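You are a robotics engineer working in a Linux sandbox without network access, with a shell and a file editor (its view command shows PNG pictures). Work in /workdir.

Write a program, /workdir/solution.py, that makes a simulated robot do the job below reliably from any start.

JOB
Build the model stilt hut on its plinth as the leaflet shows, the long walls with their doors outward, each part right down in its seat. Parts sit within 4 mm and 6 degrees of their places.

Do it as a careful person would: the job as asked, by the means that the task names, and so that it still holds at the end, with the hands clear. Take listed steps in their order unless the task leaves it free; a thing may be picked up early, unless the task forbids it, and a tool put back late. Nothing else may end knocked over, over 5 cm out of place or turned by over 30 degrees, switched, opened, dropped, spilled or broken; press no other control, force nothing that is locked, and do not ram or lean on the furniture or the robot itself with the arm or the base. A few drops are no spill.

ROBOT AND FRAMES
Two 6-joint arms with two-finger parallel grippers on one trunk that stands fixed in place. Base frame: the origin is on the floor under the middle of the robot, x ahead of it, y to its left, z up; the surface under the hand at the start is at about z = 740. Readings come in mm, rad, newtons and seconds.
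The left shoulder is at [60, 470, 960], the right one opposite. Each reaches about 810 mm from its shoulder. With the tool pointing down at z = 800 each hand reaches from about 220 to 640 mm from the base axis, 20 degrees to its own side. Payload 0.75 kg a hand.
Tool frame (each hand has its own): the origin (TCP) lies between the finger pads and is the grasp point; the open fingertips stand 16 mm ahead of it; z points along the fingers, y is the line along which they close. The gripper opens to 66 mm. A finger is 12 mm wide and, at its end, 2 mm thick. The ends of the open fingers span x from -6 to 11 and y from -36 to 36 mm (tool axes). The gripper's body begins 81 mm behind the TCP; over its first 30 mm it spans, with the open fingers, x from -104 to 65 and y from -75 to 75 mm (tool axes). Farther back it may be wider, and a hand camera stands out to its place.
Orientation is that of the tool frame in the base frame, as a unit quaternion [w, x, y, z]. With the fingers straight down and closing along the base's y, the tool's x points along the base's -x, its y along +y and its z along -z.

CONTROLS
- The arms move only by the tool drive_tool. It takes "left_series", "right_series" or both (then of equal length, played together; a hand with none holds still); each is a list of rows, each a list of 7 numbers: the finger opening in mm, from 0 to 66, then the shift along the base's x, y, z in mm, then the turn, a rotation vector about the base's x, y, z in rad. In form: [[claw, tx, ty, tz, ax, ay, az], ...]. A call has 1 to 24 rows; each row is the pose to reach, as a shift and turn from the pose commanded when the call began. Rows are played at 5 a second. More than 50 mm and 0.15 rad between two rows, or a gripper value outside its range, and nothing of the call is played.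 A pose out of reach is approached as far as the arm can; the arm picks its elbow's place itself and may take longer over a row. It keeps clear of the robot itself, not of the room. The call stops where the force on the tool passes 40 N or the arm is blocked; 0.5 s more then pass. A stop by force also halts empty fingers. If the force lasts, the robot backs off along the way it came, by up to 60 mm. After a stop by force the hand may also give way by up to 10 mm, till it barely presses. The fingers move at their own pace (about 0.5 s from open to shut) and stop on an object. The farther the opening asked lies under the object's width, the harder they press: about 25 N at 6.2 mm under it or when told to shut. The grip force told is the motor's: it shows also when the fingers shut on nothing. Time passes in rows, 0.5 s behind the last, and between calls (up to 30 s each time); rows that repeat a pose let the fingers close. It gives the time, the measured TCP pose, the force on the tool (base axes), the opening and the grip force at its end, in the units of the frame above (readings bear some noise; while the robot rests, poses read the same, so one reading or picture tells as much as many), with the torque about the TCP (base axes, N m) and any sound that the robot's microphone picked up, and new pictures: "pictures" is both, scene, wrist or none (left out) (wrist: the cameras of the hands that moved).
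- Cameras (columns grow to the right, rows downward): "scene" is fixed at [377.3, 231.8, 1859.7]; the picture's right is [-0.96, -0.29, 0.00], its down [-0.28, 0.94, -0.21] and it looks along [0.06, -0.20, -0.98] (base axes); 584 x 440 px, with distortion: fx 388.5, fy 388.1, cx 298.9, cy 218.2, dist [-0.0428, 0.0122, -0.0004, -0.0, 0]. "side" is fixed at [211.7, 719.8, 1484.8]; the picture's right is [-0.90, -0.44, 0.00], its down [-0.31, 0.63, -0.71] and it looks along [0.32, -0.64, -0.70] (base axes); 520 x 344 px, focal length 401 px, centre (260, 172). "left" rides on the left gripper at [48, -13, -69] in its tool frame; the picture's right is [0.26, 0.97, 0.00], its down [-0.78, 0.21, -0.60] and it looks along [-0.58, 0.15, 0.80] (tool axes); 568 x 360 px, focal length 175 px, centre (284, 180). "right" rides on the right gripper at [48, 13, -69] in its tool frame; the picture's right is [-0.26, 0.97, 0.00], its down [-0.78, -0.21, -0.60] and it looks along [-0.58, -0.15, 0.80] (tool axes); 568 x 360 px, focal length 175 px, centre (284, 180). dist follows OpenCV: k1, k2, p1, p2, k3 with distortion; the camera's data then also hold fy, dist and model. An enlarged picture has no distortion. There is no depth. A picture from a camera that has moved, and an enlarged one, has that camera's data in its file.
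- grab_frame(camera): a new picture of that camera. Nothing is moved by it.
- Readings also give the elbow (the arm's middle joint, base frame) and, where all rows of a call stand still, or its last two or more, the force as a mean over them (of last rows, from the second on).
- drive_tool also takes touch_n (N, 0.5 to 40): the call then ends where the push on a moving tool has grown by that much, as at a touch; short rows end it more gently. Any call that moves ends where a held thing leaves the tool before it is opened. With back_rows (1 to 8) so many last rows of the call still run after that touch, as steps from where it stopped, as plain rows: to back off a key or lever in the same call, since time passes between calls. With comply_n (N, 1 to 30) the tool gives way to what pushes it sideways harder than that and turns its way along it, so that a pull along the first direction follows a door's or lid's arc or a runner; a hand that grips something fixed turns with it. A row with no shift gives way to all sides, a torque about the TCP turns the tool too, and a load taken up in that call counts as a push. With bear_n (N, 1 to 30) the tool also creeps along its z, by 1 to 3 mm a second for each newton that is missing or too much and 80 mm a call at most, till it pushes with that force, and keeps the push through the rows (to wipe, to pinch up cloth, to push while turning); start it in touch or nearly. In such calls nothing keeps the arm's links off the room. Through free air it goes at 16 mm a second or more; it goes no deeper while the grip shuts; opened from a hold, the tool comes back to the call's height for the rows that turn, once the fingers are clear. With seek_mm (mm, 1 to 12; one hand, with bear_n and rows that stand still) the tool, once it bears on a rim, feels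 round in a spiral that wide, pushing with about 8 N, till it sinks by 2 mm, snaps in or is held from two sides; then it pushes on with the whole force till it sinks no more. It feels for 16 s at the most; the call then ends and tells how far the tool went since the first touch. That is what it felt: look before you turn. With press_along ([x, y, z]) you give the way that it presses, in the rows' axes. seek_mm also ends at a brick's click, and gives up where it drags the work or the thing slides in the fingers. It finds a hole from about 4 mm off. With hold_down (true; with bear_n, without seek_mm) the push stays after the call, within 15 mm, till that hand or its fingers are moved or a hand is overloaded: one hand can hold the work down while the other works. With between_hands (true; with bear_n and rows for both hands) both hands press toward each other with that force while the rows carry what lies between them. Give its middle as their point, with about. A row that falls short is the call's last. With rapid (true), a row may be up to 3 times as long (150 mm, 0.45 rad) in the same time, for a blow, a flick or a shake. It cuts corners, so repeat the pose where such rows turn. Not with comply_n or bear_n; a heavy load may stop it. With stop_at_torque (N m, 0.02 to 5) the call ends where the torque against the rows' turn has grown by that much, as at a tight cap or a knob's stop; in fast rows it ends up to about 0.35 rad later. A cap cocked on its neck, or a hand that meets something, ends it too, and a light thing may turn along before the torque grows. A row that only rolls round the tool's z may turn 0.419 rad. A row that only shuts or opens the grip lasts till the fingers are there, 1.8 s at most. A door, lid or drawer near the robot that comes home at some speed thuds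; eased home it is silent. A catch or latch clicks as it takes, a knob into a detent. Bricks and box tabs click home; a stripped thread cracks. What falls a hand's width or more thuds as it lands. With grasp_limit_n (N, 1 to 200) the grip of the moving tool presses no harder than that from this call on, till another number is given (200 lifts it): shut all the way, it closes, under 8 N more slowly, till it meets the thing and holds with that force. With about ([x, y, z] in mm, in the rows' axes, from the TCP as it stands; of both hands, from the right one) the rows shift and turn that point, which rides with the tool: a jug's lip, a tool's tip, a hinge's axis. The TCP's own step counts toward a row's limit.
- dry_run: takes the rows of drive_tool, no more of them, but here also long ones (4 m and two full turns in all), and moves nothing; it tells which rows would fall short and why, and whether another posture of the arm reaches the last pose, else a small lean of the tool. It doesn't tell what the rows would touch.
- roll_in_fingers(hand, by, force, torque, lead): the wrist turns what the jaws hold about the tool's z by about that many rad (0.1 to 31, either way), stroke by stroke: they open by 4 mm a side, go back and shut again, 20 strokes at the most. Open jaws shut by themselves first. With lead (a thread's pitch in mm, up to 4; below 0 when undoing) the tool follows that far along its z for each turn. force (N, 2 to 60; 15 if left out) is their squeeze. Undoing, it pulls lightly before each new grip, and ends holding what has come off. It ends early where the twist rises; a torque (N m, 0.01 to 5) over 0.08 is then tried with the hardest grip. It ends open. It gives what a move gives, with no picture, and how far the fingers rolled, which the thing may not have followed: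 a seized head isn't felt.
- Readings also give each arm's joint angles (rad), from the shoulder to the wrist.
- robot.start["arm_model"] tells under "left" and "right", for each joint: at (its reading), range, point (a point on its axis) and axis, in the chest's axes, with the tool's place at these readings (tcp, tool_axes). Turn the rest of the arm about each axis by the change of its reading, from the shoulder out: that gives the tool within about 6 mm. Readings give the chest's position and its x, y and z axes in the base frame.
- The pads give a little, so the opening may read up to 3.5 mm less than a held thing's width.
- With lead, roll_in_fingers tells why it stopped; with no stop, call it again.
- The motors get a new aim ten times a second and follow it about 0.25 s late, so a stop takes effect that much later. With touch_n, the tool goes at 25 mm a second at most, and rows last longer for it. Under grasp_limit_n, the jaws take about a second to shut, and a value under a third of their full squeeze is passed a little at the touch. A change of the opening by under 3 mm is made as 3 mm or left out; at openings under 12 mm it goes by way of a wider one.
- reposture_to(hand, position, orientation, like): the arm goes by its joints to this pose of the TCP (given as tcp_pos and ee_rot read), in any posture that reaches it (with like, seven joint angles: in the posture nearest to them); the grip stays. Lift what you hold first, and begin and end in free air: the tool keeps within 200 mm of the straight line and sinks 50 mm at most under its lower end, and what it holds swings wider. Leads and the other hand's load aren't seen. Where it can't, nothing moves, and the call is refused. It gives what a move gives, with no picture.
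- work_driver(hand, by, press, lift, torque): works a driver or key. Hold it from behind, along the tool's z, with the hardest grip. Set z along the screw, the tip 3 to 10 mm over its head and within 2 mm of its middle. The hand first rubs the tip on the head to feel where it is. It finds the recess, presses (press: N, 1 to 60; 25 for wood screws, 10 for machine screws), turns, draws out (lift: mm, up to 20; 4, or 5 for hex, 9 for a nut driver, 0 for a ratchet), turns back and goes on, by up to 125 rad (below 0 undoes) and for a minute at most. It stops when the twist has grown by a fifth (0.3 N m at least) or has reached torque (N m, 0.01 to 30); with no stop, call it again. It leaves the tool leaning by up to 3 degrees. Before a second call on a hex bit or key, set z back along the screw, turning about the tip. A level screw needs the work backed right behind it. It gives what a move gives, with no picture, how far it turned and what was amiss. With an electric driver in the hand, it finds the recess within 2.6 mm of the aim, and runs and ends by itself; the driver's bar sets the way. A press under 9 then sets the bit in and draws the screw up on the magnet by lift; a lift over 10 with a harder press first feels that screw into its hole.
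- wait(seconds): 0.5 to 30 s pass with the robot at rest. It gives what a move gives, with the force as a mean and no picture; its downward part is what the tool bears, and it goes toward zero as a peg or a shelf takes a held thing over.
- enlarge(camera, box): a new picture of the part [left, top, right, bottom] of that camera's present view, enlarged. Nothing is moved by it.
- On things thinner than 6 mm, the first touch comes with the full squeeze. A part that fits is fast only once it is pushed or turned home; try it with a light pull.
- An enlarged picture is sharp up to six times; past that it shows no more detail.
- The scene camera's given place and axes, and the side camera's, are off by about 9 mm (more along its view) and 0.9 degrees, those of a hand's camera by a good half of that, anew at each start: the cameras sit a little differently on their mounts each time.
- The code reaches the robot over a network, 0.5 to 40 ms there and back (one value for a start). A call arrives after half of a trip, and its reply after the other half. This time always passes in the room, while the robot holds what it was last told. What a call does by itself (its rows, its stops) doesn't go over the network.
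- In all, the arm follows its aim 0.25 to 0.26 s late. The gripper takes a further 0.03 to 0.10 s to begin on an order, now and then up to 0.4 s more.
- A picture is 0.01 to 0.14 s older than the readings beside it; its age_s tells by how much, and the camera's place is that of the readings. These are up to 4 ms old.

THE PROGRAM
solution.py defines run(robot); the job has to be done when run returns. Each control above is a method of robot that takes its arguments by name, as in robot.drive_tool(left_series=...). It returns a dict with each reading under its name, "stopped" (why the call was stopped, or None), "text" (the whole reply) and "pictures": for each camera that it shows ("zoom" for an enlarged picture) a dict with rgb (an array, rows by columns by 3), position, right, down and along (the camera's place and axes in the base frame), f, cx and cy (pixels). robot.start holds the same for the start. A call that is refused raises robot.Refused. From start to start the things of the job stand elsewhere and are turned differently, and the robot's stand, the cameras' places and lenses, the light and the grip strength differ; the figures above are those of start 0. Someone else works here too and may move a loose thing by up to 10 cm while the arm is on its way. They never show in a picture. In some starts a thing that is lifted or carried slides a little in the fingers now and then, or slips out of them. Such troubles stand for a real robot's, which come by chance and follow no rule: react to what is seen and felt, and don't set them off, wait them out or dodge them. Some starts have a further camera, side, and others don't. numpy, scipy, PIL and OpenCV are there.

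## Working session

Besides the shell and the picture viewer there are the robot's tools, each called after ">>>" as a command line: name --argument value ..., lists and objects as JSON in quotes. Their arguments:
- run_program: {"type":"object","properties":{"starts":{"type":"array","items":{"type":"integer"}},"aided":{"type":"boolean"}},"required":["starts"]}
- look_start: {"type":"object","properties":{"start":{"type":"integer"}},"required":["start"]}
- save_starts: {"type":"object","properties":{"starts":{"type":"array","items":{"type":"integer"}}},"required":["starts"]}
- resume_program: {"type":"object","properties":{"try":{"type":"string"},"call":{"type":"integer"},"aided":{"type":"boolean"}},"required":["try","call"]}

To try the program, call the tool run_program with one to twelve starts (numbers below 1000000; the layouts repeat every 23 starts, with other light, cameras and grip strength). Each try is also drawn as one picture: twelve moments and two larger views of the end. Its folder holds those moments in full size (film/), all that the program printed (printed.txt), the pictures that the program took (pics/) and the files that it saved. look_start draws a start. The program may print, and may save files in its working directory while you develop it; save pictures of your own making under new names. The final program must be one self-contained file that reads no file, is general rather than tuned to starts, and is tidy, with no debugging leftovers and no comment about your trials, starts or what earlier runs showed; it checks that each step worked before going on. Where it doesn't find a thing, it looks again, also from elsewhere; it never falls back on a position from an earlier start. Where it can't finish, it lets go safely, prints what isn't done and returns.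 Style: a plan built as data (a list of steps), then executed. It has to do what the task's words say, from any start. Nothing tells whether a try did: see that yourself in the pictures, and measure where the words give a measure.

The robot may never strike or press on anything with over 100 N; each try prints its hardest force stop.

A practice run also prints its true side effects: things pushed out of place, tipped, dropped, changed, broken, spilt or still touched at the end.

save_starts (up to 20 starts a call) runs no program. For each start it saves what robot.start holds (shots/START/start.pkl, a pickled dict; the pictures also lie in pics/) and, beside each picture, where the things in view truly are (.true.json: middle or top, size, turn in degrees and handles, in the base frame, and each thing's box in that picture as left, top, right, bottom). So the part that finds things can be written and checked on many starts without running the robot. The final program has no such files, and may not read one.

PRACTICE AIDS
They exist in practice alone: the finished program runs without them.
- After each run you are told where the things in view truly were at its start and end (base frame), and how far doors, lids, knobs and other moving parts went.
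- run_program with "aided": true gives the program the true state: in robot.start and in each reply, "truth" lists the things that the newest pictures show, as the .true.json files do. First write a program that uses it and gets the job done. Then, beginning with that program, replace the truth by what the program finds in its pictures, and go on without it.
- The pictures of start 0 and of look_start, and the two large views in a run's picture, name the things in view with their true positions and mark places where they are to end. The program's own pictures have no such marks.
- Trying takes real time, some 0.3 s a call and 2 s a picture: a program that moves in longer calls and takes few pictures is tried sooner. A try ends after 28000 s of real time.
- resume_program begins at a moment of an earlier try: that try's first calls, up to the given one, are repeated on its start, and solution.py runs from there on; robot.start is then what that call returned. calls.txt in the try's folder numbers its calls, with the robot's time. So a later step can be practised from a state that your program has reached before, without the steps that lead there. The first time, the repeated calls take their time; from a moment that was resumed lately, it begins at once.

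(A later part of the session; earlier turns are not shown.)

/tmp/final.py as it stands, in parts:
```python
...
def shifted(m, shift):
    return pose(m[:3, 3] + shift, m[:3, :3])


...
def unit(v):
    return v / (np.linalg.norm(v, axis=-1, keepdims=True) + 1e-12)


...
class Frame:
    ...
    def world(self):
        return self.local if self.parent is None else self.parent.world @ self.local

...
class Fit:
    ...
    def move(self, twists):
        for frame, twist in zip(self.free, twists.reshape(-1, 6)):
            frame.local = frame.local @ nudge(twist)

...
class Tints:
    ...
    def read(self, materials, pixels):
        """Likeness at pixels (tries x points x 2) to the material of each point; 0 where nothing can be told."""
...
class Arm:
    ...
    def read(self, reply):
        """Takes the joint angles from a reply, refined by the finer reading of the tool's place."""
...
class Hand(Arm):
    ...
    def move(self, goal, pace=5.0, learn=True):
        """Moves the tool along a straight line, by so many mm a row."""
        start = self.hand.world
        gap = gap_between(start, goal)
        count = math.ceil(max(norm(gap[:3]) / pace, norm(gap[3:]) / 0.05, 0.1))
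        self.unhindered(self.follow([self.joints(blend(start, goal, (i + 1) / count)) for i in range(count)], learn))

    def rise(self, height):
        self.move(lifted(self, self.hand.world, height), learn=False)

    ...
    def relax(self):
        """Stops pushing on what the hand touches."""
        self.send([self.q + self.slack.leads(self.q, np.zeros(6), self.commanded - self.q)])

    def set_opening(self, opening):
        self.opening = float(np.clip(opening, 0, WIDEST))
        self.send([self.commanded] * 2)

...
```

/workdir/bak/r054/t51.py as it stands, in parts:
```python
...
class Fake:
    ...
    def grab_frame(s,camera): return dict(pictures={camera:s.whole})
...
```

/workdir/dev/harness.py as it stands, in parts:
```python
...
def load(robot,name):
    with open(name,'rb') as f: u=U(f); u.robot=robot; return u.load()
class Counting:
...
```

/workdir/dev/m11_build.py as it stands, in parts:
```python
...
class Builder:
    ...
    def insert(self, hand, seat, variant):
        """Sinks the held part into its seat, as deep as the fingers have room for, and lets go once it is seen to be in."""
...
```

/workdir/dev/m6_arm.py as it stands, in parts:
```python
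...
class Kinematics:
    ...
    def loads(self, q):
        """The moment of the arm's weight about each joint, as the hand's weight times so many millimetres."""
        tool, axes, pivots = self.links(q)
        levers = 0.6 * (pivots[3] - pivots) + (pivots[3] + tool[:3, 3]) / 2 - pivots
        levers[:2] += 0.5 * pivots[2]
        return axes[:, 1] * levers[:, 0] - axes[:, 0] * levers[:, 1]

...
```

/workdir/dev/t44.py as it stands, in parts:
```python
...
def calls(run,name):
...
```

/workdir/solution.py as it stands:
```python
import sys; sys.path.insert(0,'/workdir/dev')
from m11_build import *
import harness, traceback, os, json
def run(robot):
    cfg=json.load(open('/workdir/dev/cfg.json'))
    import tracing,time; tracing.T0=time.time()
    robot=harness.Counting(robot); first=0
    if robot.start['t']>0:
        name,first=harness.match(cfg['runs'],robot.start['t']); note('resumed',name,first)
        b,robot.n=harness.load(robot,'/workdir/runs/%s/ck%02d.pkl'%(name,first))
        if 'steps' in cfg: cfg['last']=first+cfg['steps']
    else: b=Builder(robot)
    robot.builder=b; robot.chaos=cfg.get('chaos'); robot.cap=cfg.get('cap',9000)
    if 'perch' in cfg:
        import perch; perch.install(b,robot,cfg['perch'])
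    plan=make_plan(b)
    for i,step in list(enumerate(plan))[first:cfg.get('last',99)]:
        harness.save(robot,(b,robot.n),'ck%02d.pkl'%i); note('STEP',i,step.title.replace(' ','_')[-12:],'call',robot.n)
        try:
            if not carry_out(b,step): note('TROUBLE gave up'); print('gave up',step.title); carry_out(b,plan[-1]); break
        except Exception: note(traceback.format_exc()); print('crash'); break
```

```bash
cd /workdir; python3 - <<'E'
import json,numpy as np
for l in open('runs/080_start218/calls.jsonl'):
    n,k,a,r,st=json.loads(l)
    if 500<=n<=535:
        rows=a.get('left_series')
        print(n,k,len(rows) if rows else '',np.round(rows[-1],2).tolist() if rows else '',r.get('left_tcp_pos'),r.get('left_grip_width'),r.get('left_contact_force'))
E
cat dev/t43.py | head -30; sed -n 165,229p dev/m6_arm.py
```

```text
500 drive_tool 2 [0.0, 0.0, 0.0, 0.0, -0.0, -0.0, 0.0] [565.5, 278.6, 758.7] 55.0 [-8.2, 3.1, 4.5]
501 drive_tool 4 [0.0, 4.4, -0.2, 35.61, -0.01, -0.03, -0.0] [565.9, 278.1, 777.5] 55.0 [11.6, -3.3, -7.1]
502 drive_tool 20 [0.0, -86.63, -292.27, 115.49, 0.0, -0.02, -1.12] [483.5, -13.8, 901.9] 55.0 [-8.8, 8.2, -0.1]
503 grab_frame   None None None
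504 enlarge   None None None
505 drive_tool 9 [0.0, -21.79, -21.03, -31.33, 0.01, 0.01, 0.01] [462.9, -35.1, 874.3] 55.0 [-0.3, 0.4, 2.8]
506 drive_tool 1 [0.0, -1.51, -1.07, -2.68, -0.0, 0.01, 0.0] [461.7, -35.8, 870.0] 55.0 [-11.6, 10.8, 0.8]
507 drive_tool 1 [0.0, 0.2, 0.15, -1.65, 0.0, -0.0, -0.0] [461.5, -36.0, 868.0] 55.0 [1.9, -2.4, 2.1]
508 grab_frame   None None None
509 enlarge   None None None
510 drive_tool 1 [0.0, 1.34, 0.96, -2.43, 0.01, -0.0, 0.0] [461.9, -35.6, 863.9] 55.0 [3.8, -4.7, 1.1]
511 drive_tool 1 [0.0, -0.04, 0.49, -3.36, 0.0, 0.0, -0.0] [461.8, -34.6, 861.8] 55.0 [-15.4, 14.7, -0.4]
512 drive_tool 1 [0.0, 0.7, -0.48, -1.39, -0.0, -0.0, -0.0] [463.1, -35.4, 861.7] 55.0 [2.5, -2.1, 2.6]
513 drive_tool 1 [0.0, -1.61, 0.3, -2.53, -0.0, 0.01, 0.0] [461.5, -34.4, 853.7] 55.0 [10.0, -9.0, 1.5]
514 grab_frame   None None None
515 enlarge   None None None
516 drive_tool 4 [0.0, 1.8, -0.5, 38.44, -0.02, -0.03, 0.0] [459.9, -33.4, 870.8] 55.0 [3.7, -3.6, -7.1]
517 drive_tool 6 [0.0, 23.4, 26.24, 30.74, -0.02, -0.01, 0.0] [486.5, -8.7, 903.2] 55.0 [8.0, -7.6, -5.0]
518 grab_frame   None None None
519 enlarge   None None None
520 drive_tool 10 [0.0, -26.86, -26.13, -54.9, 0.03, 0.03, -0.01] [461.3, -33.7, 874.2] 55.0 [1.0, -1.2, 3.2]
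521 drive_tool 1 [0.0, 0.11, -2.15, -2.94, -0.01, 0.0, -0.0] [459.8, -34.8, 866.6] 55.0 [-13.7, 14.2, -0.8]
522 drive_tool 1 [0.0, 2.66, 0.24, 0.93, 0.0, -0.01, 0.0] [461.8, -36.0, 867.2] 55.0 [1.9, -0.7, 1.1]
523 grab_frame   None None None
524 enlarge   None None None
525 drive_tool 1 [0.0, -0.62, 0.46, -5.77, 0.01, 0.01, 0.01] [462.2, -36.1, 865.3] 55.0 [-1.4, 2.1, 1.8]
526 drive_tool 1 [0.0, -1.01, 0.84, -1.54, 0.01, 0.01, 0.0] [461.5, -35.7, 862.6] 55.0 [-11.9, 12.3, -0.2]
527 drive_tool 1 [0.0, 0.72, -0.33, -1.7, -0.0, -0.01, -0.0] [461.8, -35.9, 860.8] 55.0 [-14.8, 14.8, -0.1]
528 drive_tool 1 [0.0, -0.25, -0.09, -2.83, 0.0, 0.01, -0.0] [462.3, -36.3, 860.8] 55.0 [0.5, -0.8, 2.6]
529 drive_tool 1 [0.0, 0.31, 0.0, -0.07, -0.0, -0.0, -0.0] [462.2, -36.3, 860.5] 55.0 [1.1, -0.8, 3.1]
530 drive_tool 1 [0.0, -0.11, -0.15, -2.94, 0.0, 0.01, -0.0] [461.7, -36.4, 856.9] 54.9 [-11.1, 11.7, 1.3]
531 grab_frame   None None None
532 enlarge   None None None
533 drive_tool 1 [0.0, 0.82, -0.91, 5.01, -0.01, -0.01, 0.0] [461.4, -36.7, 857.2] 54.9 [1.9, -1.1, 1.5]
534 drive_tool 2 [66.0, 0.0, 0.0, -0.0, 0.0, 0.0, -0.0] [461.0, -37.4, 857.7] 65.8 [-2.6, 2.7, 2.4]
535 drive_tool 5 [66.0, 0.43, -1.6, 45.35, -0.03, -0.02, -0.0] [460.6, -37.4, 881.4] 65.9 [8.3, -8.9, -5.0]
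"load a checkpoint offline"
import sys,time; sys.path.insert(0,'/workdir/dev')
from m11_build import *
import harness,tracing; tracing.quiet[0]=True
class Dummy:
    class Refused(Exception): pass
def ck(run,step): return harness.load(Dummy(),'/workdir/runs/%s/ck%02d.pkl'%(run,step))[0]
def top(b,name,extra=()):
    k=1.0; im=np.full((760,1400,3),255,np.uint8); P=lambda p:np.c_[700-p[:,1],900-p[:,0]].astype(np.int32)
    for t in [b.site.table]+sorted(b.site.things,key=lambda t:t.middle[2])+list(extra):
        h=cv2.convexHull(P(t.corners)); c=PALETTE[t.shape.solids[0].material][::-1].tolist()
        if t in extra: cv2.polylines(im,[h],True,(255,0,255),1)
        else: cv2.fillConvexPoly(im,h,c); cv2.polylines(im,[h],True,(0,0,0),1)
    cv2.imwrite('/workdir/v/'+name,im)
if __name__=='__main__':
    b=ck('044_start46',12); p=b.planner; s=b.site
    print(s.table.world[:3,3],yaw_of(s.table.world)/DEG,s.plinth.world[:3,3])
    seat=b.in_order(b.stages)[0]; part=s.named('deck')[0]; relief=b.hands[0].relief(part)
    fin=p.finals(seat,relief)
    for h,g in fin.items(): print(h.name,g.costs,[round(lean_of(-t)/DEG) for t in g.tools])
    pl=p.free_places(part,STANDING); print(len(pl))
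    takes={h:g.varied() for h,g in p.takes(part,STANDING,relief,False).items()}
    a=p.best_at(pl,relief,takes)[0]; c=p.best_at(pl,relief,fin)[0]; ok=np.isfinite(a+c); print(np.isfinite(a).sum(),np.isfinite(c).sum(),ok.sum(),np.sort((a+c)[ok])[:20])
    top(b,'a.png',[Body('deck',part.shape,m) for m in pl[ok][:40]])
        self.hand, self.bias = Frame(np.eye(4)), np.eye(4)
        self.camera = Frame(mount, self.hand)
        self.fingers = [Body("finger", finger_shape(s), np.eye(4), self.hand) for s in BOTH]
        self.read(robot.start)

    def read_pose(self, reply):
        w, x, y, z = reply[self.name + "_ee_rot"]
        return pose(reply[self.name + "_tcp_pos"], Rotation.from_quat([x, y, z, w]).as_matrix())

    def read(self, reply):
        """Takes the joint angles from a reply, refined by the finer reading of the tool's place."""
        q = np.delete(reply[self.name + "_joint angles"], 2)
        miss = gap_between(self.shoulder @ self.kinematics.forward(q), self.read_pose(reply))
        weight = 1 / np.array([0.1] * 3 + [0.0013] * 3)
        slope = self.kinematics.jacobian(q) * weight[:, None]
        self.q = q + np.linalg.solve(slope.T @ slope + np.eye(6) / 0.0007 ** 2, slope.T @ (miss * weight))
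        self.width, self.reply = reply[self.name + "_grip_width"], reply
        self.update()

    def update(self):
        self.hand.local, self.camera.local = self.truth.tool(self.q) @ self.bias, self.truth.mount
        for side, finger in zip(BOTH, self.fingers):
            finger.local = pose((0, side * self.width / 2, 0))

    def joints(self, tools):
        return self.truth.joints(tools @ inverse(self.bias))

    @property
    def commanded(self):
        return self.kinematics.backward(inverse(self.shoulder) @ self.command)

    def send(self, commands, **options):
        """Plays joint commands as rows, with more rows between those that lie too far apart."""
        tools, last = [], self.commanded
        self.slack.loosen(commands[-1], commands[-1] - last)
        for q in commands:
            gap = gap_between(self.kinematics.forward(last), self.kinematics.forward(q))
            count = math.ceil(max(norm(gap[:3]) / 44, norm(gap[3:]) / 0.13, 0.1))
            tools += [self.shoulder @ self.kinematics.forward(step) for step in np.linspace(last, q, count + 1)[1:]]
            last = q
        while tools:
            batch, tools = tools[:24], tools[24:]
            rows = [[float(self.opening), *map(float, gap_between(self.command, tool))] for tool in batch]
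            reply = self.robot.drive_tool(**{self.name + "_series": rows}, **options)
            self.read(reply)
            self.command = batch[-1]
            if reply["stopped"]:
                self.command, self.astray = self.shoulder @ self.kinematics.forward(self.q + self.slack.band(self.q)[0]), True
                return reply["stopped"]
        return None

    def follow(self, path, learn=True, hold=0):
        """Moves through joint angles, each joint's command leading it by its slack."""
        start, at, turned_at, ways, present, commands = self.q, self.q, self.q, np.zeros(6), self.commanded - self.q, []
        for q in path:
            moving = abs(q - at) > 0.0007
            turned_at = np.where(moving & (ways * (q - at) < 0), at, turned_at)
            ways, at = np.where(moving, np.sign(q - at), ways), np.where(moving, q, at)
            commands.append(q + self.slack.leads(q, ways, present))
        stopped = self.send(commands + [commands[-1]] * hold)
        if learn and not stopped:
            moved = np.where(turned_at == start, self.q - start, (at - turned_at) * (abs(at - turned_at) > 0.015))
            self.slack.learn(self.q, ways, commands[-1] - self.q, moved)
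        return stopped
```

```bash
cd /workdir; cp solution.py dev/runner_backup.py; cat > dev/x4.py <<'E'
import sys; sys.path.insert(0,'/workdir/dev')
from m11_build import *
import harness, json
def run(robot):
    cfg=json.load(open('/workdir/dev/cfg.json'))
    import tracing,time; tracing.T0=time.time(); tracing.quiet[0]=True
    robot=harness.Counting(robot)
    b,_=harness.load(robot,'/workdir/runs/080_start218/ck13.pkl'); h=b.hands[0]
    for l in open('/workdir/runs/080_start218/calls.jsonl'):
        n,k,a,r,st=json.loads(l)
        if n==cfg['call']+1: h.command=np.array(st['left']['command']); h.slack.state=np.array(st['left']['slack'])
    h.read(robot.start); h.opening=0.0
    def tell(tag):
        t=robot.grab_frame(camera='scene')['truth']; t=t['things'] if isinstance(t,dict) else t
        print(tag,h.hand.world[:3,3].round(1),h.width,h.reply['left_contact_force'],[(th['name'][:6],np.round(th['centre'],1).tolist()) for th in t if th['name'] in('deck board','dark beam','hut plinth')])
    tell('start')
    along=unit(np.cross(h.hand.world[:3,1],UP))
    for m in cfg['moves']:
        if m[0]=='open': h.relax(); h.set_opening(m[1])
        if m[0]=='move': h.move(shifted(h.hand.world,m[1]*along+m[2]*UP),pace=m[3] if len(m)>3 else 5.0,learn=False)
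        if m[0]=='rise': h.rise(m[1])
        tell(str(m))
E
cp dev/x4.py solution.py; echo '{"call":515,"moves":[["open",66],["rise",8],["rise",12]]}' > dev/cfg.json
```

```text
(no output)
```

>>> resume_program --try "080_start218" --call 515 --aided true

```text
start 218: the program ran to its end; ended at 562 s after 8 calls; force stops 0; side effects: hut deck1 is still touched; hut deck2 is still touched; picture: runs/084_start218/film.png
truly, at the start (base frame, mm): hut plinth middle [507.0, -76.0, 755.0], turned -90.0 degrees; dark stilt middle [415.0, 221.0, 782.0], turned -90.0 degrees; dark stilt middle [415.0, 175.0, 782.0], turned -90.0 degrees; dark stilt middle [415.0, 129.0, 782.0], turned -90.0 degrees; dark stilt middle [415.0, 83.0, 782.0], turned -90.0 degrees; dark beam middle [509.0, 114.0, 754.0], turned 60.0 degrees; deck board middle [582.0, 265.0, 747.0], turned -23.0 degrees; long wall middle [429.0, -309.0, 768.0], turned 86.0 degrees; white end wall middle [530.0, -239.0, 764.0], turned -95.0 degrees; roof half middle [744.0, -432.0, 762.0], turned -34.0 degrees; white railing middle [592.0, -551.0, 756.0], turned 105.0 degrees; dark beam middle [747.0, 289.0, 754.0], turned 37.0 degrees; deck board middle [496.0, 413.0, 747.0], turned 23.0 degrees; long wall middle [485.0, -323.0, 768.0], turned -102.0 degrees; white end wall middle [722.0, -337.0, 764.0], turned -19.0 degrees; roof half middle [623.0, -427.0, 762.0], turned 10.0 degrees
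truly, at the end (base frame, mm): hut plinth middle [464.0, -64.0, 755.0], turned -86.0 degrees; dark stilt middle [446.0, -19.0, 785.0], turned 172.0 degrees; dark stilt middle [451.0, -102.0, 784.0], turned -164.0 degrees; dark stilt middle [530.0, -13.0, 784.0], turned -165.0 degrees; dark stilt middle [535.0, -97.0, 784.0], turned -147.0 degrees; dark beam middle [495.0, -100.0, 843.0], turned 92.0 degrees; deck board middle [464.0, -59.0, 856.0], turned -87.0 degrees; long wall middle [429.0, -309.0, 768.0], turned 86.0 degrees; white end wall middle [530.0, -239.0, 764.0], turned -95.0 degrees; roof half middle [744.0, -432.0, 762.0], turned -34.0 degrees; white railing middle [592.0, -551.0, 756.0], turned 105.0 degrees; dark beam middle [492.0, -16.0, 846.0], turned 92.0 degrees; deck board middle [522.0, -58.0, 852.0], turned -87.0 degrees; long wall middle [485.0, -323.0, 768.0], turned -102.0 degrees; white end wall middle [722.0, -337.0, 764.0], turned -19.0 degrees; roof half middle [623.0, -427.0, 762.0], turned 10.0 degrees
start [450.5 -38.3 850.6] 55.0 [9.3, -9.0, 2.0] [('hut pl', [464.0, -64.0, 755.0]), ('dark b', [493.0, -100.0, 827.0]), ('deck b', [462.0, -59.0, 839.0]), ('dark b', [488.0, -16.0, 827.0]), ('deck b', [519.0, -56.0, 834.0])]
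['open', 66] [449.5 -40.1 850.6] 65.8 [13.4, -13.2, 3.8] [('hut pl', [464.0, -64.0, 755.0]), ('dark b', [497.0, -101.0, 827.0]), ('deck b', [466.0, -60.0, 839.0]), ('dark b', [492.0, -17.0, 827.0]), ('deck b', [523.0, -58.0, 834.0])]
['rise', 8] [449.5 -39.6 859.5] 66.0 [11.4, -12.1, -5.7] [('hut pl', [464.0, -64.0, 755.0]), ('dark b', [497.0, -101.0, 836.0]), ('deck b', [466.0, -59.0, 848.0]), ('dark b', [493.0, -17.0, 836.0]), ('deck b', [523.0, -58.0, 843.0])]
['rise', 12] [448.2 -39.2 869.1] 66.0 [4.8, -4.5, -7.1] [('hut pl', [464.0, -64.0, 755.0]), ('dark b', [495.0, -100.0, 843.0]), ('deck b', [464.0, -59.0, 856.0]), ('dark b', [492.0, -16.0, 846.0]), ('deck b', [522.0, -58.0, 852.0])]
```

```bash
cd /workdir; ls; ls dev | head -100; wc -l dev/m*.py; cat dev/cfg.json; grep -n "SHALLOWER\|higher" dev/m*.py
```

```text
bak
dev
mont.py
pics
runs
shots
solution.py
start0
stats.py
v
__pycache__
br2.sh
brief.sh
build.py
cfg.json
collect.py
dbg.py
ed.py
end.py
geo.py
harness.py
head.txt
kin0.py
m10_choose.py
m11_build.py
m1_math.py
m2_solid.py
m3_kit.py
m4_vision.py
m5_find.py
m6_arm.py
m7_site.py
m8_plan.py
m9_hand.py
mon.sh
peek.py
perch.py
plot.py
replay.py
runner.py
runner_backup.py
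t1.py
t10.py
t11.py
t12.py
t13.py
t14.py
t15.py
t16.py
t17.py
t18.py
t19.py
t2.py
t20.py
t21.py
t22.py
t23.py
t24.py
t25.py
t26.py
t27.py
t28.py
t29.py
t3.py
t30.py
t31.py
t32.py
t33.py
t34.py
t35.py
t36.py
t37.py
t38.py
t39.py
t4.py
t40.py
t41.py
t42.py
t43.py
t44.py
t45.py
t46.py
t47.py
t48.py
t5.py
t50.py
t51.py
t52.py
t53.py
t54.py
t55.py
t56.py
t6.py
t60.py
t61.py
t62.py
t63.py
t64.py
t65.py
t66.py
t7.py
t8.py
t9.py
tracing.py
x1.py
x2.py
x3.py
x4.py
zm.py
   364 dev/m10_choose.py
   449 dev/m11_build.py
   132 dev/m1_math.py
   116 dev/m2_solid.py
   220 dev/m3_kit.py
   289 dev/m4_vision.py
   267 dev/m5_find.py
   250 dev/m6_arm.py
   263 dev/m7_site.py
   221 dev/m8_plan.py
   432 dev/m9_hand.py
  3003 total
{"call":515,"moves":[["open",66],["rise",8],["rise",12]]}
dev/m11_build.py:9:UNWEDGED = 5.0  # how much higher a fingertip stays over the gap between two parts, lest it sticks in it
dev/m11_build.py:10:SHALLOWER = 1.5  # how much higher the fingers take a deck board that is to go beside the other one
dev/m11_build.py:368:        higher = SHALLOWER * bool(carry.seat and carry.part.name == "deck" and any(s.part and s.kind == "deck" for s in self.seats))
dev/m11_build.py:369:        hand.pick(carry.part, raised(carry.grasp, higher), raised(carry.entry, higher), carry.width)
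dev/m9_hand.py:83:        """Joint angles that lead up, and those that lead across and down to a pose, no higher than it takes to clear everything."""
```

```bash
cd /workdir; cat dev/m11_build.py
```

```text
from m10_choose import *
# ---------------------------------------------------------------- the job

TOUR = [((380, 300, 960), -30, 0, 0), ((420, 120, 950), -45, 25, 80), ((470, 200, 960), 0, 30, -100),
        ((400, 60, 950), -80, 30, 0), ((450, 250, 950), -20, 20, 160)]
SEARCH = [((480, 260, 960), 0, 0, 0), ((480, 260, 960), -90, 0, 0), ((400, 330, 960), 90, 0, 0), ((330, 230, 1000), -40, 0, 180),
          ((470, 60, 1000), -60, 25, 90)]
TALLEST = TABLE_Z + 125
UNWEDGED = 5.0  # how much higher a fingertip stays over the gap between two parts, lest it sticks in it
SHALLOWER = 1.5  # how much higher the fingers take a deck board that is to go beside the other one


class Builder:
    def __init__(self, robot):
        self.site = Site(robot)
        self.hands = [Hand(self.site, name) for name in ("left", "right")]
        self.planner, self.stages = Planner(self.site, self.hands), leaflet_stages()
        self.seats, self.hauled = [seat for stage in self.stages for seat in stage], np.eye(4)
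        self.laid = self.vain_searches = 0

    def use(self, hand):
        for other in self.hands:
            if other is not hand:
                other.park()
        return hand

    @property
    def loose(self):
        return [part for part in self.site.named(*KIT) if part.parent is not self.site.plinth]

    # ---- finding out where things are

    def survey(self):
        for hand in self.hands:
            hand.repost(hand.joints(hand.parking))
        self.site.things.clear()
        self.site.first_survey()
        return True

    def calibrate(self, hand):
        self.use(hand).travel(hand.aimed((400, 330, 1000), -20, 0, 0))
        sightings = 0
        for opening in (30, WIDEST):
            hand.set_opening(opening)
            self.site.sight_fingers(hand)
        for view in TOUR:
            hand.travel(hand.aimed(*view))
            sightings += self.site.sight_room(hand)
        return sightings >= 3

    def go_to_see(self, part):
        """Takes a hand to where its camera has a good and new view of a part; tells which, if any."""
        def worth(option):
            hand, tool = option
            camera = Frame(tool @ hand.camera.local)
            shown = Outline(Shot(self.site.lenses[hand.name], camera), [part], self.site.things).weight.sum()
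            return shown * min(norm(camera.world[:3, 3] - hand.camera.world[:3, 3]), 70)

        top = np.r_[part.middle[:2], max(part.corners[:, 2].max() + 30, TALLEST)]
        hand, tool = max(self.planner.pointings(top, (0, 40, 90, 150), 50, 10), key=worth, default=(None, None))
        if hand:
            self.use(hand).travel(tool, 50)
        return hand

    def examine(self):
        """Takes a close look at the doubtful parts and sets aside those that aren't clearly there."""
        for part in [part for part in self.loose if not part.sure]:
            hand = self.go_to_see(part)
            note("== examine", part.name, part.world[:3, 3])  # dev
            least = 0.62 if abs(part.world[2] - STANDING[2]).max() < 0.01 else 0.72
            if not (hand and hand.behold(part, part.middle, 5.0) and part.support > least):
                note("  refuted")  # dev
                self.site.forget(part)
                self.site.refuted.append(part)

    def take_stock(self):
        """Brings the map up to date: from above and then, for what that doesn't show, with the hands' cameras."""
        site = self.site
        self.use(None)
        tints = site.panorama("scene", site.scene)
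        site.follow_plinth(tints)
        site.check(tints)
        site.suspects = [thing for thing in site.suspects if thing.parent is site.plinth]
        for _ in range(3):
            site.complete(tints)
            refuted = len(site.refuted)
            self.examine()
            if len(site.refuted) == refuted:
                break
        for hand, view in itertools.product(self.hands, SEARCH) if self.vain_searches < 3 else ():
            if not site.whole:
                tool = hand.aimed(*view)
                self.use(hand).travel(lifted(hand, tool, max(hand.intrusion(hand.relief(), tool[None], 12, WIDEST)[0] + 30, 0)), WIDEST)
                note("== search", hand.name, view)  # dev
                if site.sight_room(hand):
                    site.complete(site.panorama(hand.name, Frame(hand.camera.world)), hand.fingers)
                    self.examine()
        site.reinstate()
        self.vain_searches = 0 if site.whole else self.vain_searches + 1

    def empty_hands(self):
        for hand in self.hands:
            hand.set_squeeze(FIRM)
            hand.relax()
            if hand.held:
                hand.feel_down(self.planner.refuge(hand))
            elif hand.opening < hand.width - 2:
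                hand.set_opening(hand.width + 8)

    def regroup(self):
        self.empty_hands()
        self.take_stock()

    def find_parts(self):
        self.take_stock()
        return True

    # ---- moving the plinth

    @property
    def origin(self):
        """Where the plinth would stand had the robot not moved it."""
        return self.site.plinth.world @ inverse(self.hauled)

    def clearances(self, rooms, but=()):
        """Carries that take loose parts out of these rooms."""
        parts = [part for part in self.loose if part.parent is None and part not in but and any(common_area(part, room) for room in rooms)]
        parts.sort(key=lambda part: min(norm(part.middle - room.middle) for room in rooms))
        return (self.planner.aside(part, rooms) for part in parts)

    def slide_plinth(self, hand, point, shift, gap=0.0):
        """Takes a point of the plinth along with a hand that is at it, or so far from it, and keeps count of how far it has gone."""
        plinth, way = self.site.plinth, unit(shift)
        origin, before, start = self.origin, plinth.world, hand.hand.world[:3, 3] + gap * way
        try:
            hand.haul(shift + gap * way)
        finally:
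            plinth.local = dragged(before, point, (hand.hand.world[:3, 3] - start) * (1, 1, 0))
            self.hauled = inverse(origin) @ plinth.world
        if gap:
            hand.move(shifted(hand.hand.world, -gap * way), learn=False)
        hand.let_go(plinth)
        self.take_stock()
        self.hauled = inverse(origin) @ plinth.world
        note("  hauled", gap_between(self.origin, plinth.world) * [1, 1, 1, 57, 57, 57])  # dev

    def drag(self, haul):
        note("== HAUL", haul.hand.name, "cost", haul.cost, "tilt", lean_of(-haul.grasp) / DEG, *haul.place, haul.part.world[:3, 3], yaw_of(haul.part.world) / DEG)  # dev
        self.use(haul.hand).close_on(haul.part, haul.grasp, haul.width, 7.0)
        self.slide_plinth(haul.hand, *haul.place)

    def shove(self, push):
        note("== PUSH", push.hand.name, "cost", push.cost, "tilt", lean_of(-push.grasp) / DEG, push.place)  # dev
        self.use(push.hand).get_beside(push.part, shifted(push.grasp, -8 * unit(push.place @ push.part.world[:3, :3])), WIDEST)
        self.slide_plinth(push.hand, np.zeros(3), push.place, 8.0)

    def draw_plinth_near(self):
        haul = self.planner.nearer(self.origin, self.in_order(self.stages))
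        if np.isinf(haul.cost):
            return True
        carries = list(self.clearances(self.planner.swept(*haul.place)))
        if not carries:
            self.drag(haul)
        elif np.isfinite(cheapest(carries).cost):
            self.make(cheapest(carries))
        else:
            raise Trouble("there is no room to draw the plinth nearer")
        return False

    def lay_ready(self):
        """Moves a part early if the hut would later be in the way of taking it or passing it on; tells whether none is left."""
        for seat, parts, things, cost in self.planner.awkward_seats(self.in_order(self.stages))[:4 * (self.laid < 5)]:
            at_once, by_plinth = (cheapest(carries) for carries in zip(*(self.planner.ready(seat, part, things) for part in parts)))
            note("== ready", seat.label, cost, at_once.cost, by_plinth.cost)  # dev
            if min(at_once.cost, by_plinth.cost + RELAY_COST) < cost - 1:
                self.laid += 1
                if at_once.cost > by_plinth.cost + RELAY_COST:
                    self.make(by_plinth)
                    at_once = self.planner.ready(seat, by_plinth.part, things)[0]
                if np.isfinite(at_once.cost):
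                    self.make(at_once)
                return False
        return True

    def return_plinth(self):
        if in_place(self.origin, self.site.plinth.world, 0.94):
            return True
        push = self.planner.homeward(self.origin)
        if np.isinf(push.cost):
            raise Trouble("the plinth can't be taken back")
        self.shove(push)
        return False

    # ---- seating parts

    def guided(self, seat, variant):
        """A seat's place, shifted and turned as the parts that guide it are seen to stand."""
        if not seat.guides:
            return self.site.plinth.world @ variant
        given = np.array([(x, y, variant[2, 3] + seat.depth) for _, (x, y) in seat.guides])
        seen = np.array([apply(guide.part.local @ inverse(guide.part.home), point) for (guide, _), point in zip(seat.guides, given)])
        turn = rot_z(math.asin(np.cross(unit(given[1] - given[0]), unit(seen[1] - seen[0]))[2]))
        return self.site.plinth.world @ pose((seen.mean(0) - turn @ given.mean(0)) * (1, 1, 0), turn) @ variant

    def insert(self, hand, seat, variant):
        """Sinks the held part into its seat, as deep as the fingers have room for, and lets go once it is seen to be in."""
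        part, opening = hand.held, Opening(seat)
        feet = np.array([apply(inverse(variant), (x, y, variant[2, 3])) for _, (x, y) in seat.guides] or [(0, 0, 0)])
        mouth = lambda: raised(self.guided(seat, variant), seat.depth)
        for _ in range(5):
            hand.bring(mouth())
            least = hand.headroom(self.guided(seat, variant), seat.depth + 8, seat.spare)
            lift = max(min(least + UNWEDGED, seat.spare) if least > 2 else least, seat.slide)
            hand.align(mouth, feet, 0.8)
            undisturbed = hand.agreement
            hand.set_squeeze(SOFT if seat.tippy else FIRM)
            place, stop = self.guided(seat, variant), opening.inside if seat.tippy or lift > opening.inside - 2 else lift
            felt = hand.peck(place, feet, opening)
            if felt < opening.inside + 1.5 and stop < opening.inside:
                felt = hand.sink(raised(place @ pose(opening.likeliest()), lift), feet, 1.5 * (lift == 0)) + lift
            hand.check_hold((0.3, 0.5), (2, 4))
            seen = apply(inverse(self.guided(seat, variant)) @ part.world, feet)
            note("  rests", felt, "seen", (seen - feet).round(1).tolist(), "least", least, "lift", lift)  # dev
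            too_deep = least > 2 and felt < min(least + 1, lift - 2)
            tipping = seat.tippy and (abs(seen - feet)[:, :2].max() > 1.8 or hand.agreement < undisturbed - 0.12)
            if max(felt, seen[:, 2].max()) < max(stop + 2, 0.5 * seat.depth) and not too_deep and not tipping:
                break
            hand.rise(seat.depth - felt + 10)
            hand.set_squeeze(FIRM)
        else:
            raise Trouble(f"the {seat.label} doesn't go in")
        if seat.tippy:
            hand.sink(raised(place @ pose(opening.likeliest()), lift), feet, 0.0, seat.push)
        hand.release()
        self.occupy(seat, part, variant)
        self.settle(hand, seat)

    def burdens(self, seat):
        """The filled seats whose parts are guided by this one's or lie over it."""
        return [other for other in self.seats if other.part and (
            seat in dict(other.guides) or other.place[2, 3] > seat.place[2, 3] and common_area(seat.part, other.part) > 400)]

    def unseat(self, seat):
        """Takes the part of a seat, and those on it, for loose ones again."""
        while self.burdens(seat):
            self.unseat(self.burdens(seat)[0])
        seat.part.attach(None)
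        seat.part.sure, seat.part = False, None

    def judge(self, hand, seat):
        """Looks at a seated part: how far it is off sideways and how far it stands proud, as shares of what may be."""
        part = seat.part
        part.local = part.home
        support = part.support = hand.look(part.middle, part, spread(0.7, 0.7, 1, 1), spread(1, 1.5, 6, 4), spread(5, 8, 8, 10))
        off = abs(twist_between(part.home, part.local)) / (2.2, 2.2, 1.8, 3 * DEG, 3 * DEG, 3 * DEG)
        off[5] *= part.name != "stilt"
        note("  seated", support, twist_between(part.home, part.local) * [1, 1, 1, 57, 57, 57])  # dev
        return (off[[0, 1, 5]].max(), off[2:5].max()) if support > (0.66 if seat.tippy else 0.45) else (np.inf, np.inf)

    def trace(self, hand, seat):
        """Finds out which way a part leans that has toppled at its seat."""
        part = seat.part
        best = part.support, part.local
        for axis, angle in itertools.product(np.eye(3)[:2], (-45, 45, -22, 22)):
            if best[0] < 0.8:
                part.local = raised(part.home, min(seat.depth, 6)) @ pose((0, 0, 0), rot(angle * DEG * axis))
                support = hand.look(part.middle, part, spread(3, 5, 3, 8))
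                note("  trace", axis, angle, support, twist_between(part.home, part.local) * [1, 1, 1, 57, 57, 57])  # dev
                best = max(best, (support, part.local), key=lambda item: item[0])
        part.local, part.tumbled = best[1], lean_of(best[1]) > 10 * DEG

    def right(self, seat):
        """Pushes a part upright that leans at its seat; tells with which hand, if any."""
        part, home = seat.part, seat.part.home
        stroke = self.planner.righting(part) if part.tumbled and seat.tippy else NO_CARRY
        if stroke.hand:
            note("== RIGHT", stroke.hand.name, "cost", stroke.cost, stroke.place, stroke.grasp[:3, 3])  # dev
            seat.part = None
            part.attach(None)
            self.use(stroke.hand).get_beside(part, stroke.grasp, stroke.width)
            stroke.hand.sweep(stroke.place)
            self.occupy(seat, part, home)
        return stroke.hand

    def occupy(self, seat, part, variant):
        part.parent, part.local, part.home, part.tumbled, seat.part = self.site.plinth, variant, variant, False, part

    def settle(self, hand, seat, tries=2):
        """Makes sure, from a second side if in doubt, that a part is right down in its seat; gets it home or takes it for loose."""
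        part = seat.part
        for leniency, second in ((1.0, False), (1.2, True), (1.4, False), (1.6, True)):
            if second:
                hand = self.go_to_see(part) or hand
            sideways, proud = self.judge(hand, seat)
            if max(sideways, proud) < leniency and (part.support > 0.6 or leniency > 1):
                return
            if leniency == 1.2 and sideways < 1.6 and not seat.tippy:
                top = apply(part.world, (0, 0, seat.top))
                for hand, tool in self.planner.pointings(top + 5 * UP, (0,), 0, 20)[:1]:
                    self.use(hand).press(part, inverse(part.world) @ raised(tool, -5))
        if part.vote > -0.3:
            self.trace(hand, seat)
            if tries and (hand := self.right(seat)):
                return self.settle(hand, seat, tries - 1)
        self.unseat(seat)
        raise Trouble(f"the {seat.label} isn't right in its seat")

    def follow_up(self):
        """Sees to the things that a look has found amiss."""
        site = self.site
        if any(thing.parent is not site.plinth for thing in site.suspects if thing in site.things):
            note("== suspects", [thing.name for thing in site.suspects])  # dev
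            self.take_stock()
        for seat in self.seats[::-1]:
            if seat.part in site.suspects:
                note("== suspect", seat.label)  # dev
                self.verify(seat)
        site.suspects.clear()

    def verify(self, seat):
        """Goes to look at a seated part; one that lies under others only has to be there."""
        hand = self.go_to_see(seat.part)
        if hand and not self.burdens(seat):
            self.settle(hand, seat)
        elif hand and np.isinf(self.judge(hand, seat)[0]) and seat.part.vote < -0.3:
            self.unseat(seat)
            raise Trouble(f"the {seat.label} has left its seat")

    def in_order(self, stages):
        """The empty seats of these steps of the leaflet, the farther ones of each first."""
        return [seat for stage in stages for seat in sorted(stage, key=lambda seat: -(self.site.plinth.world @ seat.place)[0, 3]) if not seat.part]

    def due(self):
        """The empty seats of the leaflet's first unfinished step, the parts for them, and the parts that lie on other things."""
        seats = next(seats for stage in self.stages if (seats := self.in_order([stage])))
        litter = [part for part in self.loose if part.parent is None and part.corners[:, 2].min() > TABLE_Z + 8
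                  or common_area(part, self.site.plinth) > 150]
        return seats, [part for part in self.loose if part.name in {seat.kind for seat in seats}], sorted(litter, key=lambda part: -part.middle[2])

    def rake(self):
        """Strokes a part that is due, but can't be carried off, to where there is more room; tells whether there was one."""
        _, wanted, litter = self.due()
        stroke = cheapest(self.planner.stroke(part) for part in litter + wanted if part.parent is None and not self.planner.aside(part).hand)
        if stroke.hand:
            note("== RAKE", stroke.part.name, stroke.hand.name, "cost", stroke.cost, stroke.place)  # dev
            self.use(stroke.hand).get_beside(stroke.part, stroke.grasp, stroke.width)
            stroke.hand.sweep(stroke.place)
            self.site.forget(stroke.part)
            self.take_stock()
        return stroke.hand is not None

    def next_carry(self):
        """The carry that best furthers the leaflet's first unfinished step; what lies on other things goes first."""
        planner, loose, (seats, wanted, litter) = self.planner, self.loose, self.due()
        fitting = lambda seat, parts: [part for part in parts if part.name == seat.kind]
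        hemmed = [part for part in wanted if not planner.takes(part, STANDING, self.hands[0].relief(part), False)]
        around = lambda parts: [Body("room", CLEARING, upright(*part.middle[:2], TABLE_Z)) for part in parts]
        options = itertools.chain(
            (planner.toward(seat, litter) for seat in seats if len(litter) == 1 and fitting(seat, litter)),
            (planner.aside(part) for part in litter),
            (planner.toward(seat, fitting(seat, loose)) for seat in seats),
            self.clearances(around(hemmed), wanted), self.clearances([HANDOVER] + around(wanted), wanted))
        return next((carry for carry in options if np.isfinite(carry.cost)), NO_CARRY)

    def make(self, carry):
        hand = self.use(carry.hand)
        note("==", carry.seat.label if carry.seat else "RELAY " + carry.part.name, hand.name, "cost", carry.cost, "tilt", lean_of(-carry.grasp) / DEG, "at", carry.grasp[:3, 3], "" if np.allclose(carry.grasp, carry.entry) else "LEANED", "" if lean_of(carry.part.world) < 0.1 else "FROM %d TO %d" % (lean_of(carry.part.world) / DEG, lean_of(carry.place) / DEG), "t", max(h.reply["t"] for h in self.hands))  # dev
        higher = SHALLOWER * bool(carry.seat and carry.part.name == "deck" and any(s.part and s.kind == "deck" for s in self.seats))
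        hand.pick(carry.part, raised(carry.grasp, higher), raised(carry.entry, higher), carry.width)
        if carry.seat:
            self.insert(hand, carry.seat, carry.place)
        else:
            hand.put_down(carry.place, carry.tilt)

    def build(self, count):
        """Makes one carry toward having so many parts in their seats; tells whether they are."""
        seated = lambda: sum(seat.part is not None for seat in self.seats) >= count
        self.follow_up()
        if not seated():
            carry = self.next_carry()
            if carry.hand:
                self.make(carry)
            elif not self.rake() and self.draw_plinth_near():
                for part in self.due()[1]:
                    part.sure = False
                raise Trouble(f"no part can be brought to the place of the {self.in_order(self.stages)[0].label}")
        self.follow_up()
        return seated()

    def inspect(self):
        """Looks once more at all that lies on top; tells whether the hut is whole."""
        if not self.build(len(self.seats)):
            return False
        for seat in self.seats:
            if not self.burdens(seat):
                note("== inspect", seat.label)  # dev
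                self.verify(seat)
        self.follow_up()
        return True

    def finish(self):
        self.empty_hands()
        self.use(None)
        return True


Step = collections.namedtuple("Step", "title act arguments optional", defaults=[(), False])


def make_plan(builder):
    """The steps of the job; each one's act tells whether it is done, and is repeated till it is."""
    plan = [Step("look over the table", builder.survey)]
    plan += [Step(f"find out where the {hand.name} hand truly is", builder.calibrate, (hand,)) for hand in builder.hands]
    plan += [Step("find all the parts", builder.find_parts),
             Step("draw the plinth within reach", builder.draw_plinth_near, optional=True),
             Step("lay awkward parts ready", builder.lay_ready, optional=True)]
    plan += [Step(f"seat part {i + 1} ({seat.kind})", builder.build, (i + 1,)) for i, seat in enumerate(builder.seats)]
    return plan + [Step("put the plinth back", builder.return_plinth), Step("inspect the hut", builder.inspect),
                   Step("take the hands clear", builder.finish)]


def carry_out(builder, step):
    """Repeats a step till it is done, regrouping after any trouble; tells whether the job can go on."""
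    troubles, shaken = 0, False
    for _ in range(30):
        try:
            if shaken:
                builder.regroup()
            shaken, builder.planner.whim = False, 0.3 * troubles
            if (step.optional and troubles > 4) or step.act(*step.arguments):
                return True
        except (Trouble, builder.site.robot.Refused) as trouble:
            print(f"{step.title}: {trouble}")
            note("TROUBLE", trouble)  # dev
            troubles, shaken = troubles + 1, bool(builder.site.named("plinth"))
            if troubles > 8:
                break
    return False


def run(robot):
    builder = Builder(robot)
    plan = make_plan(builder)
    for i, step in enumerate(plan):
        if not carry_out(builder, step):
            carry_out(builder, plan[-1])
            print("Not done:", "; ".join(left.title for left in plan[i:-1] or plan[-1:]))
            return
    print("The hut is built.")
```

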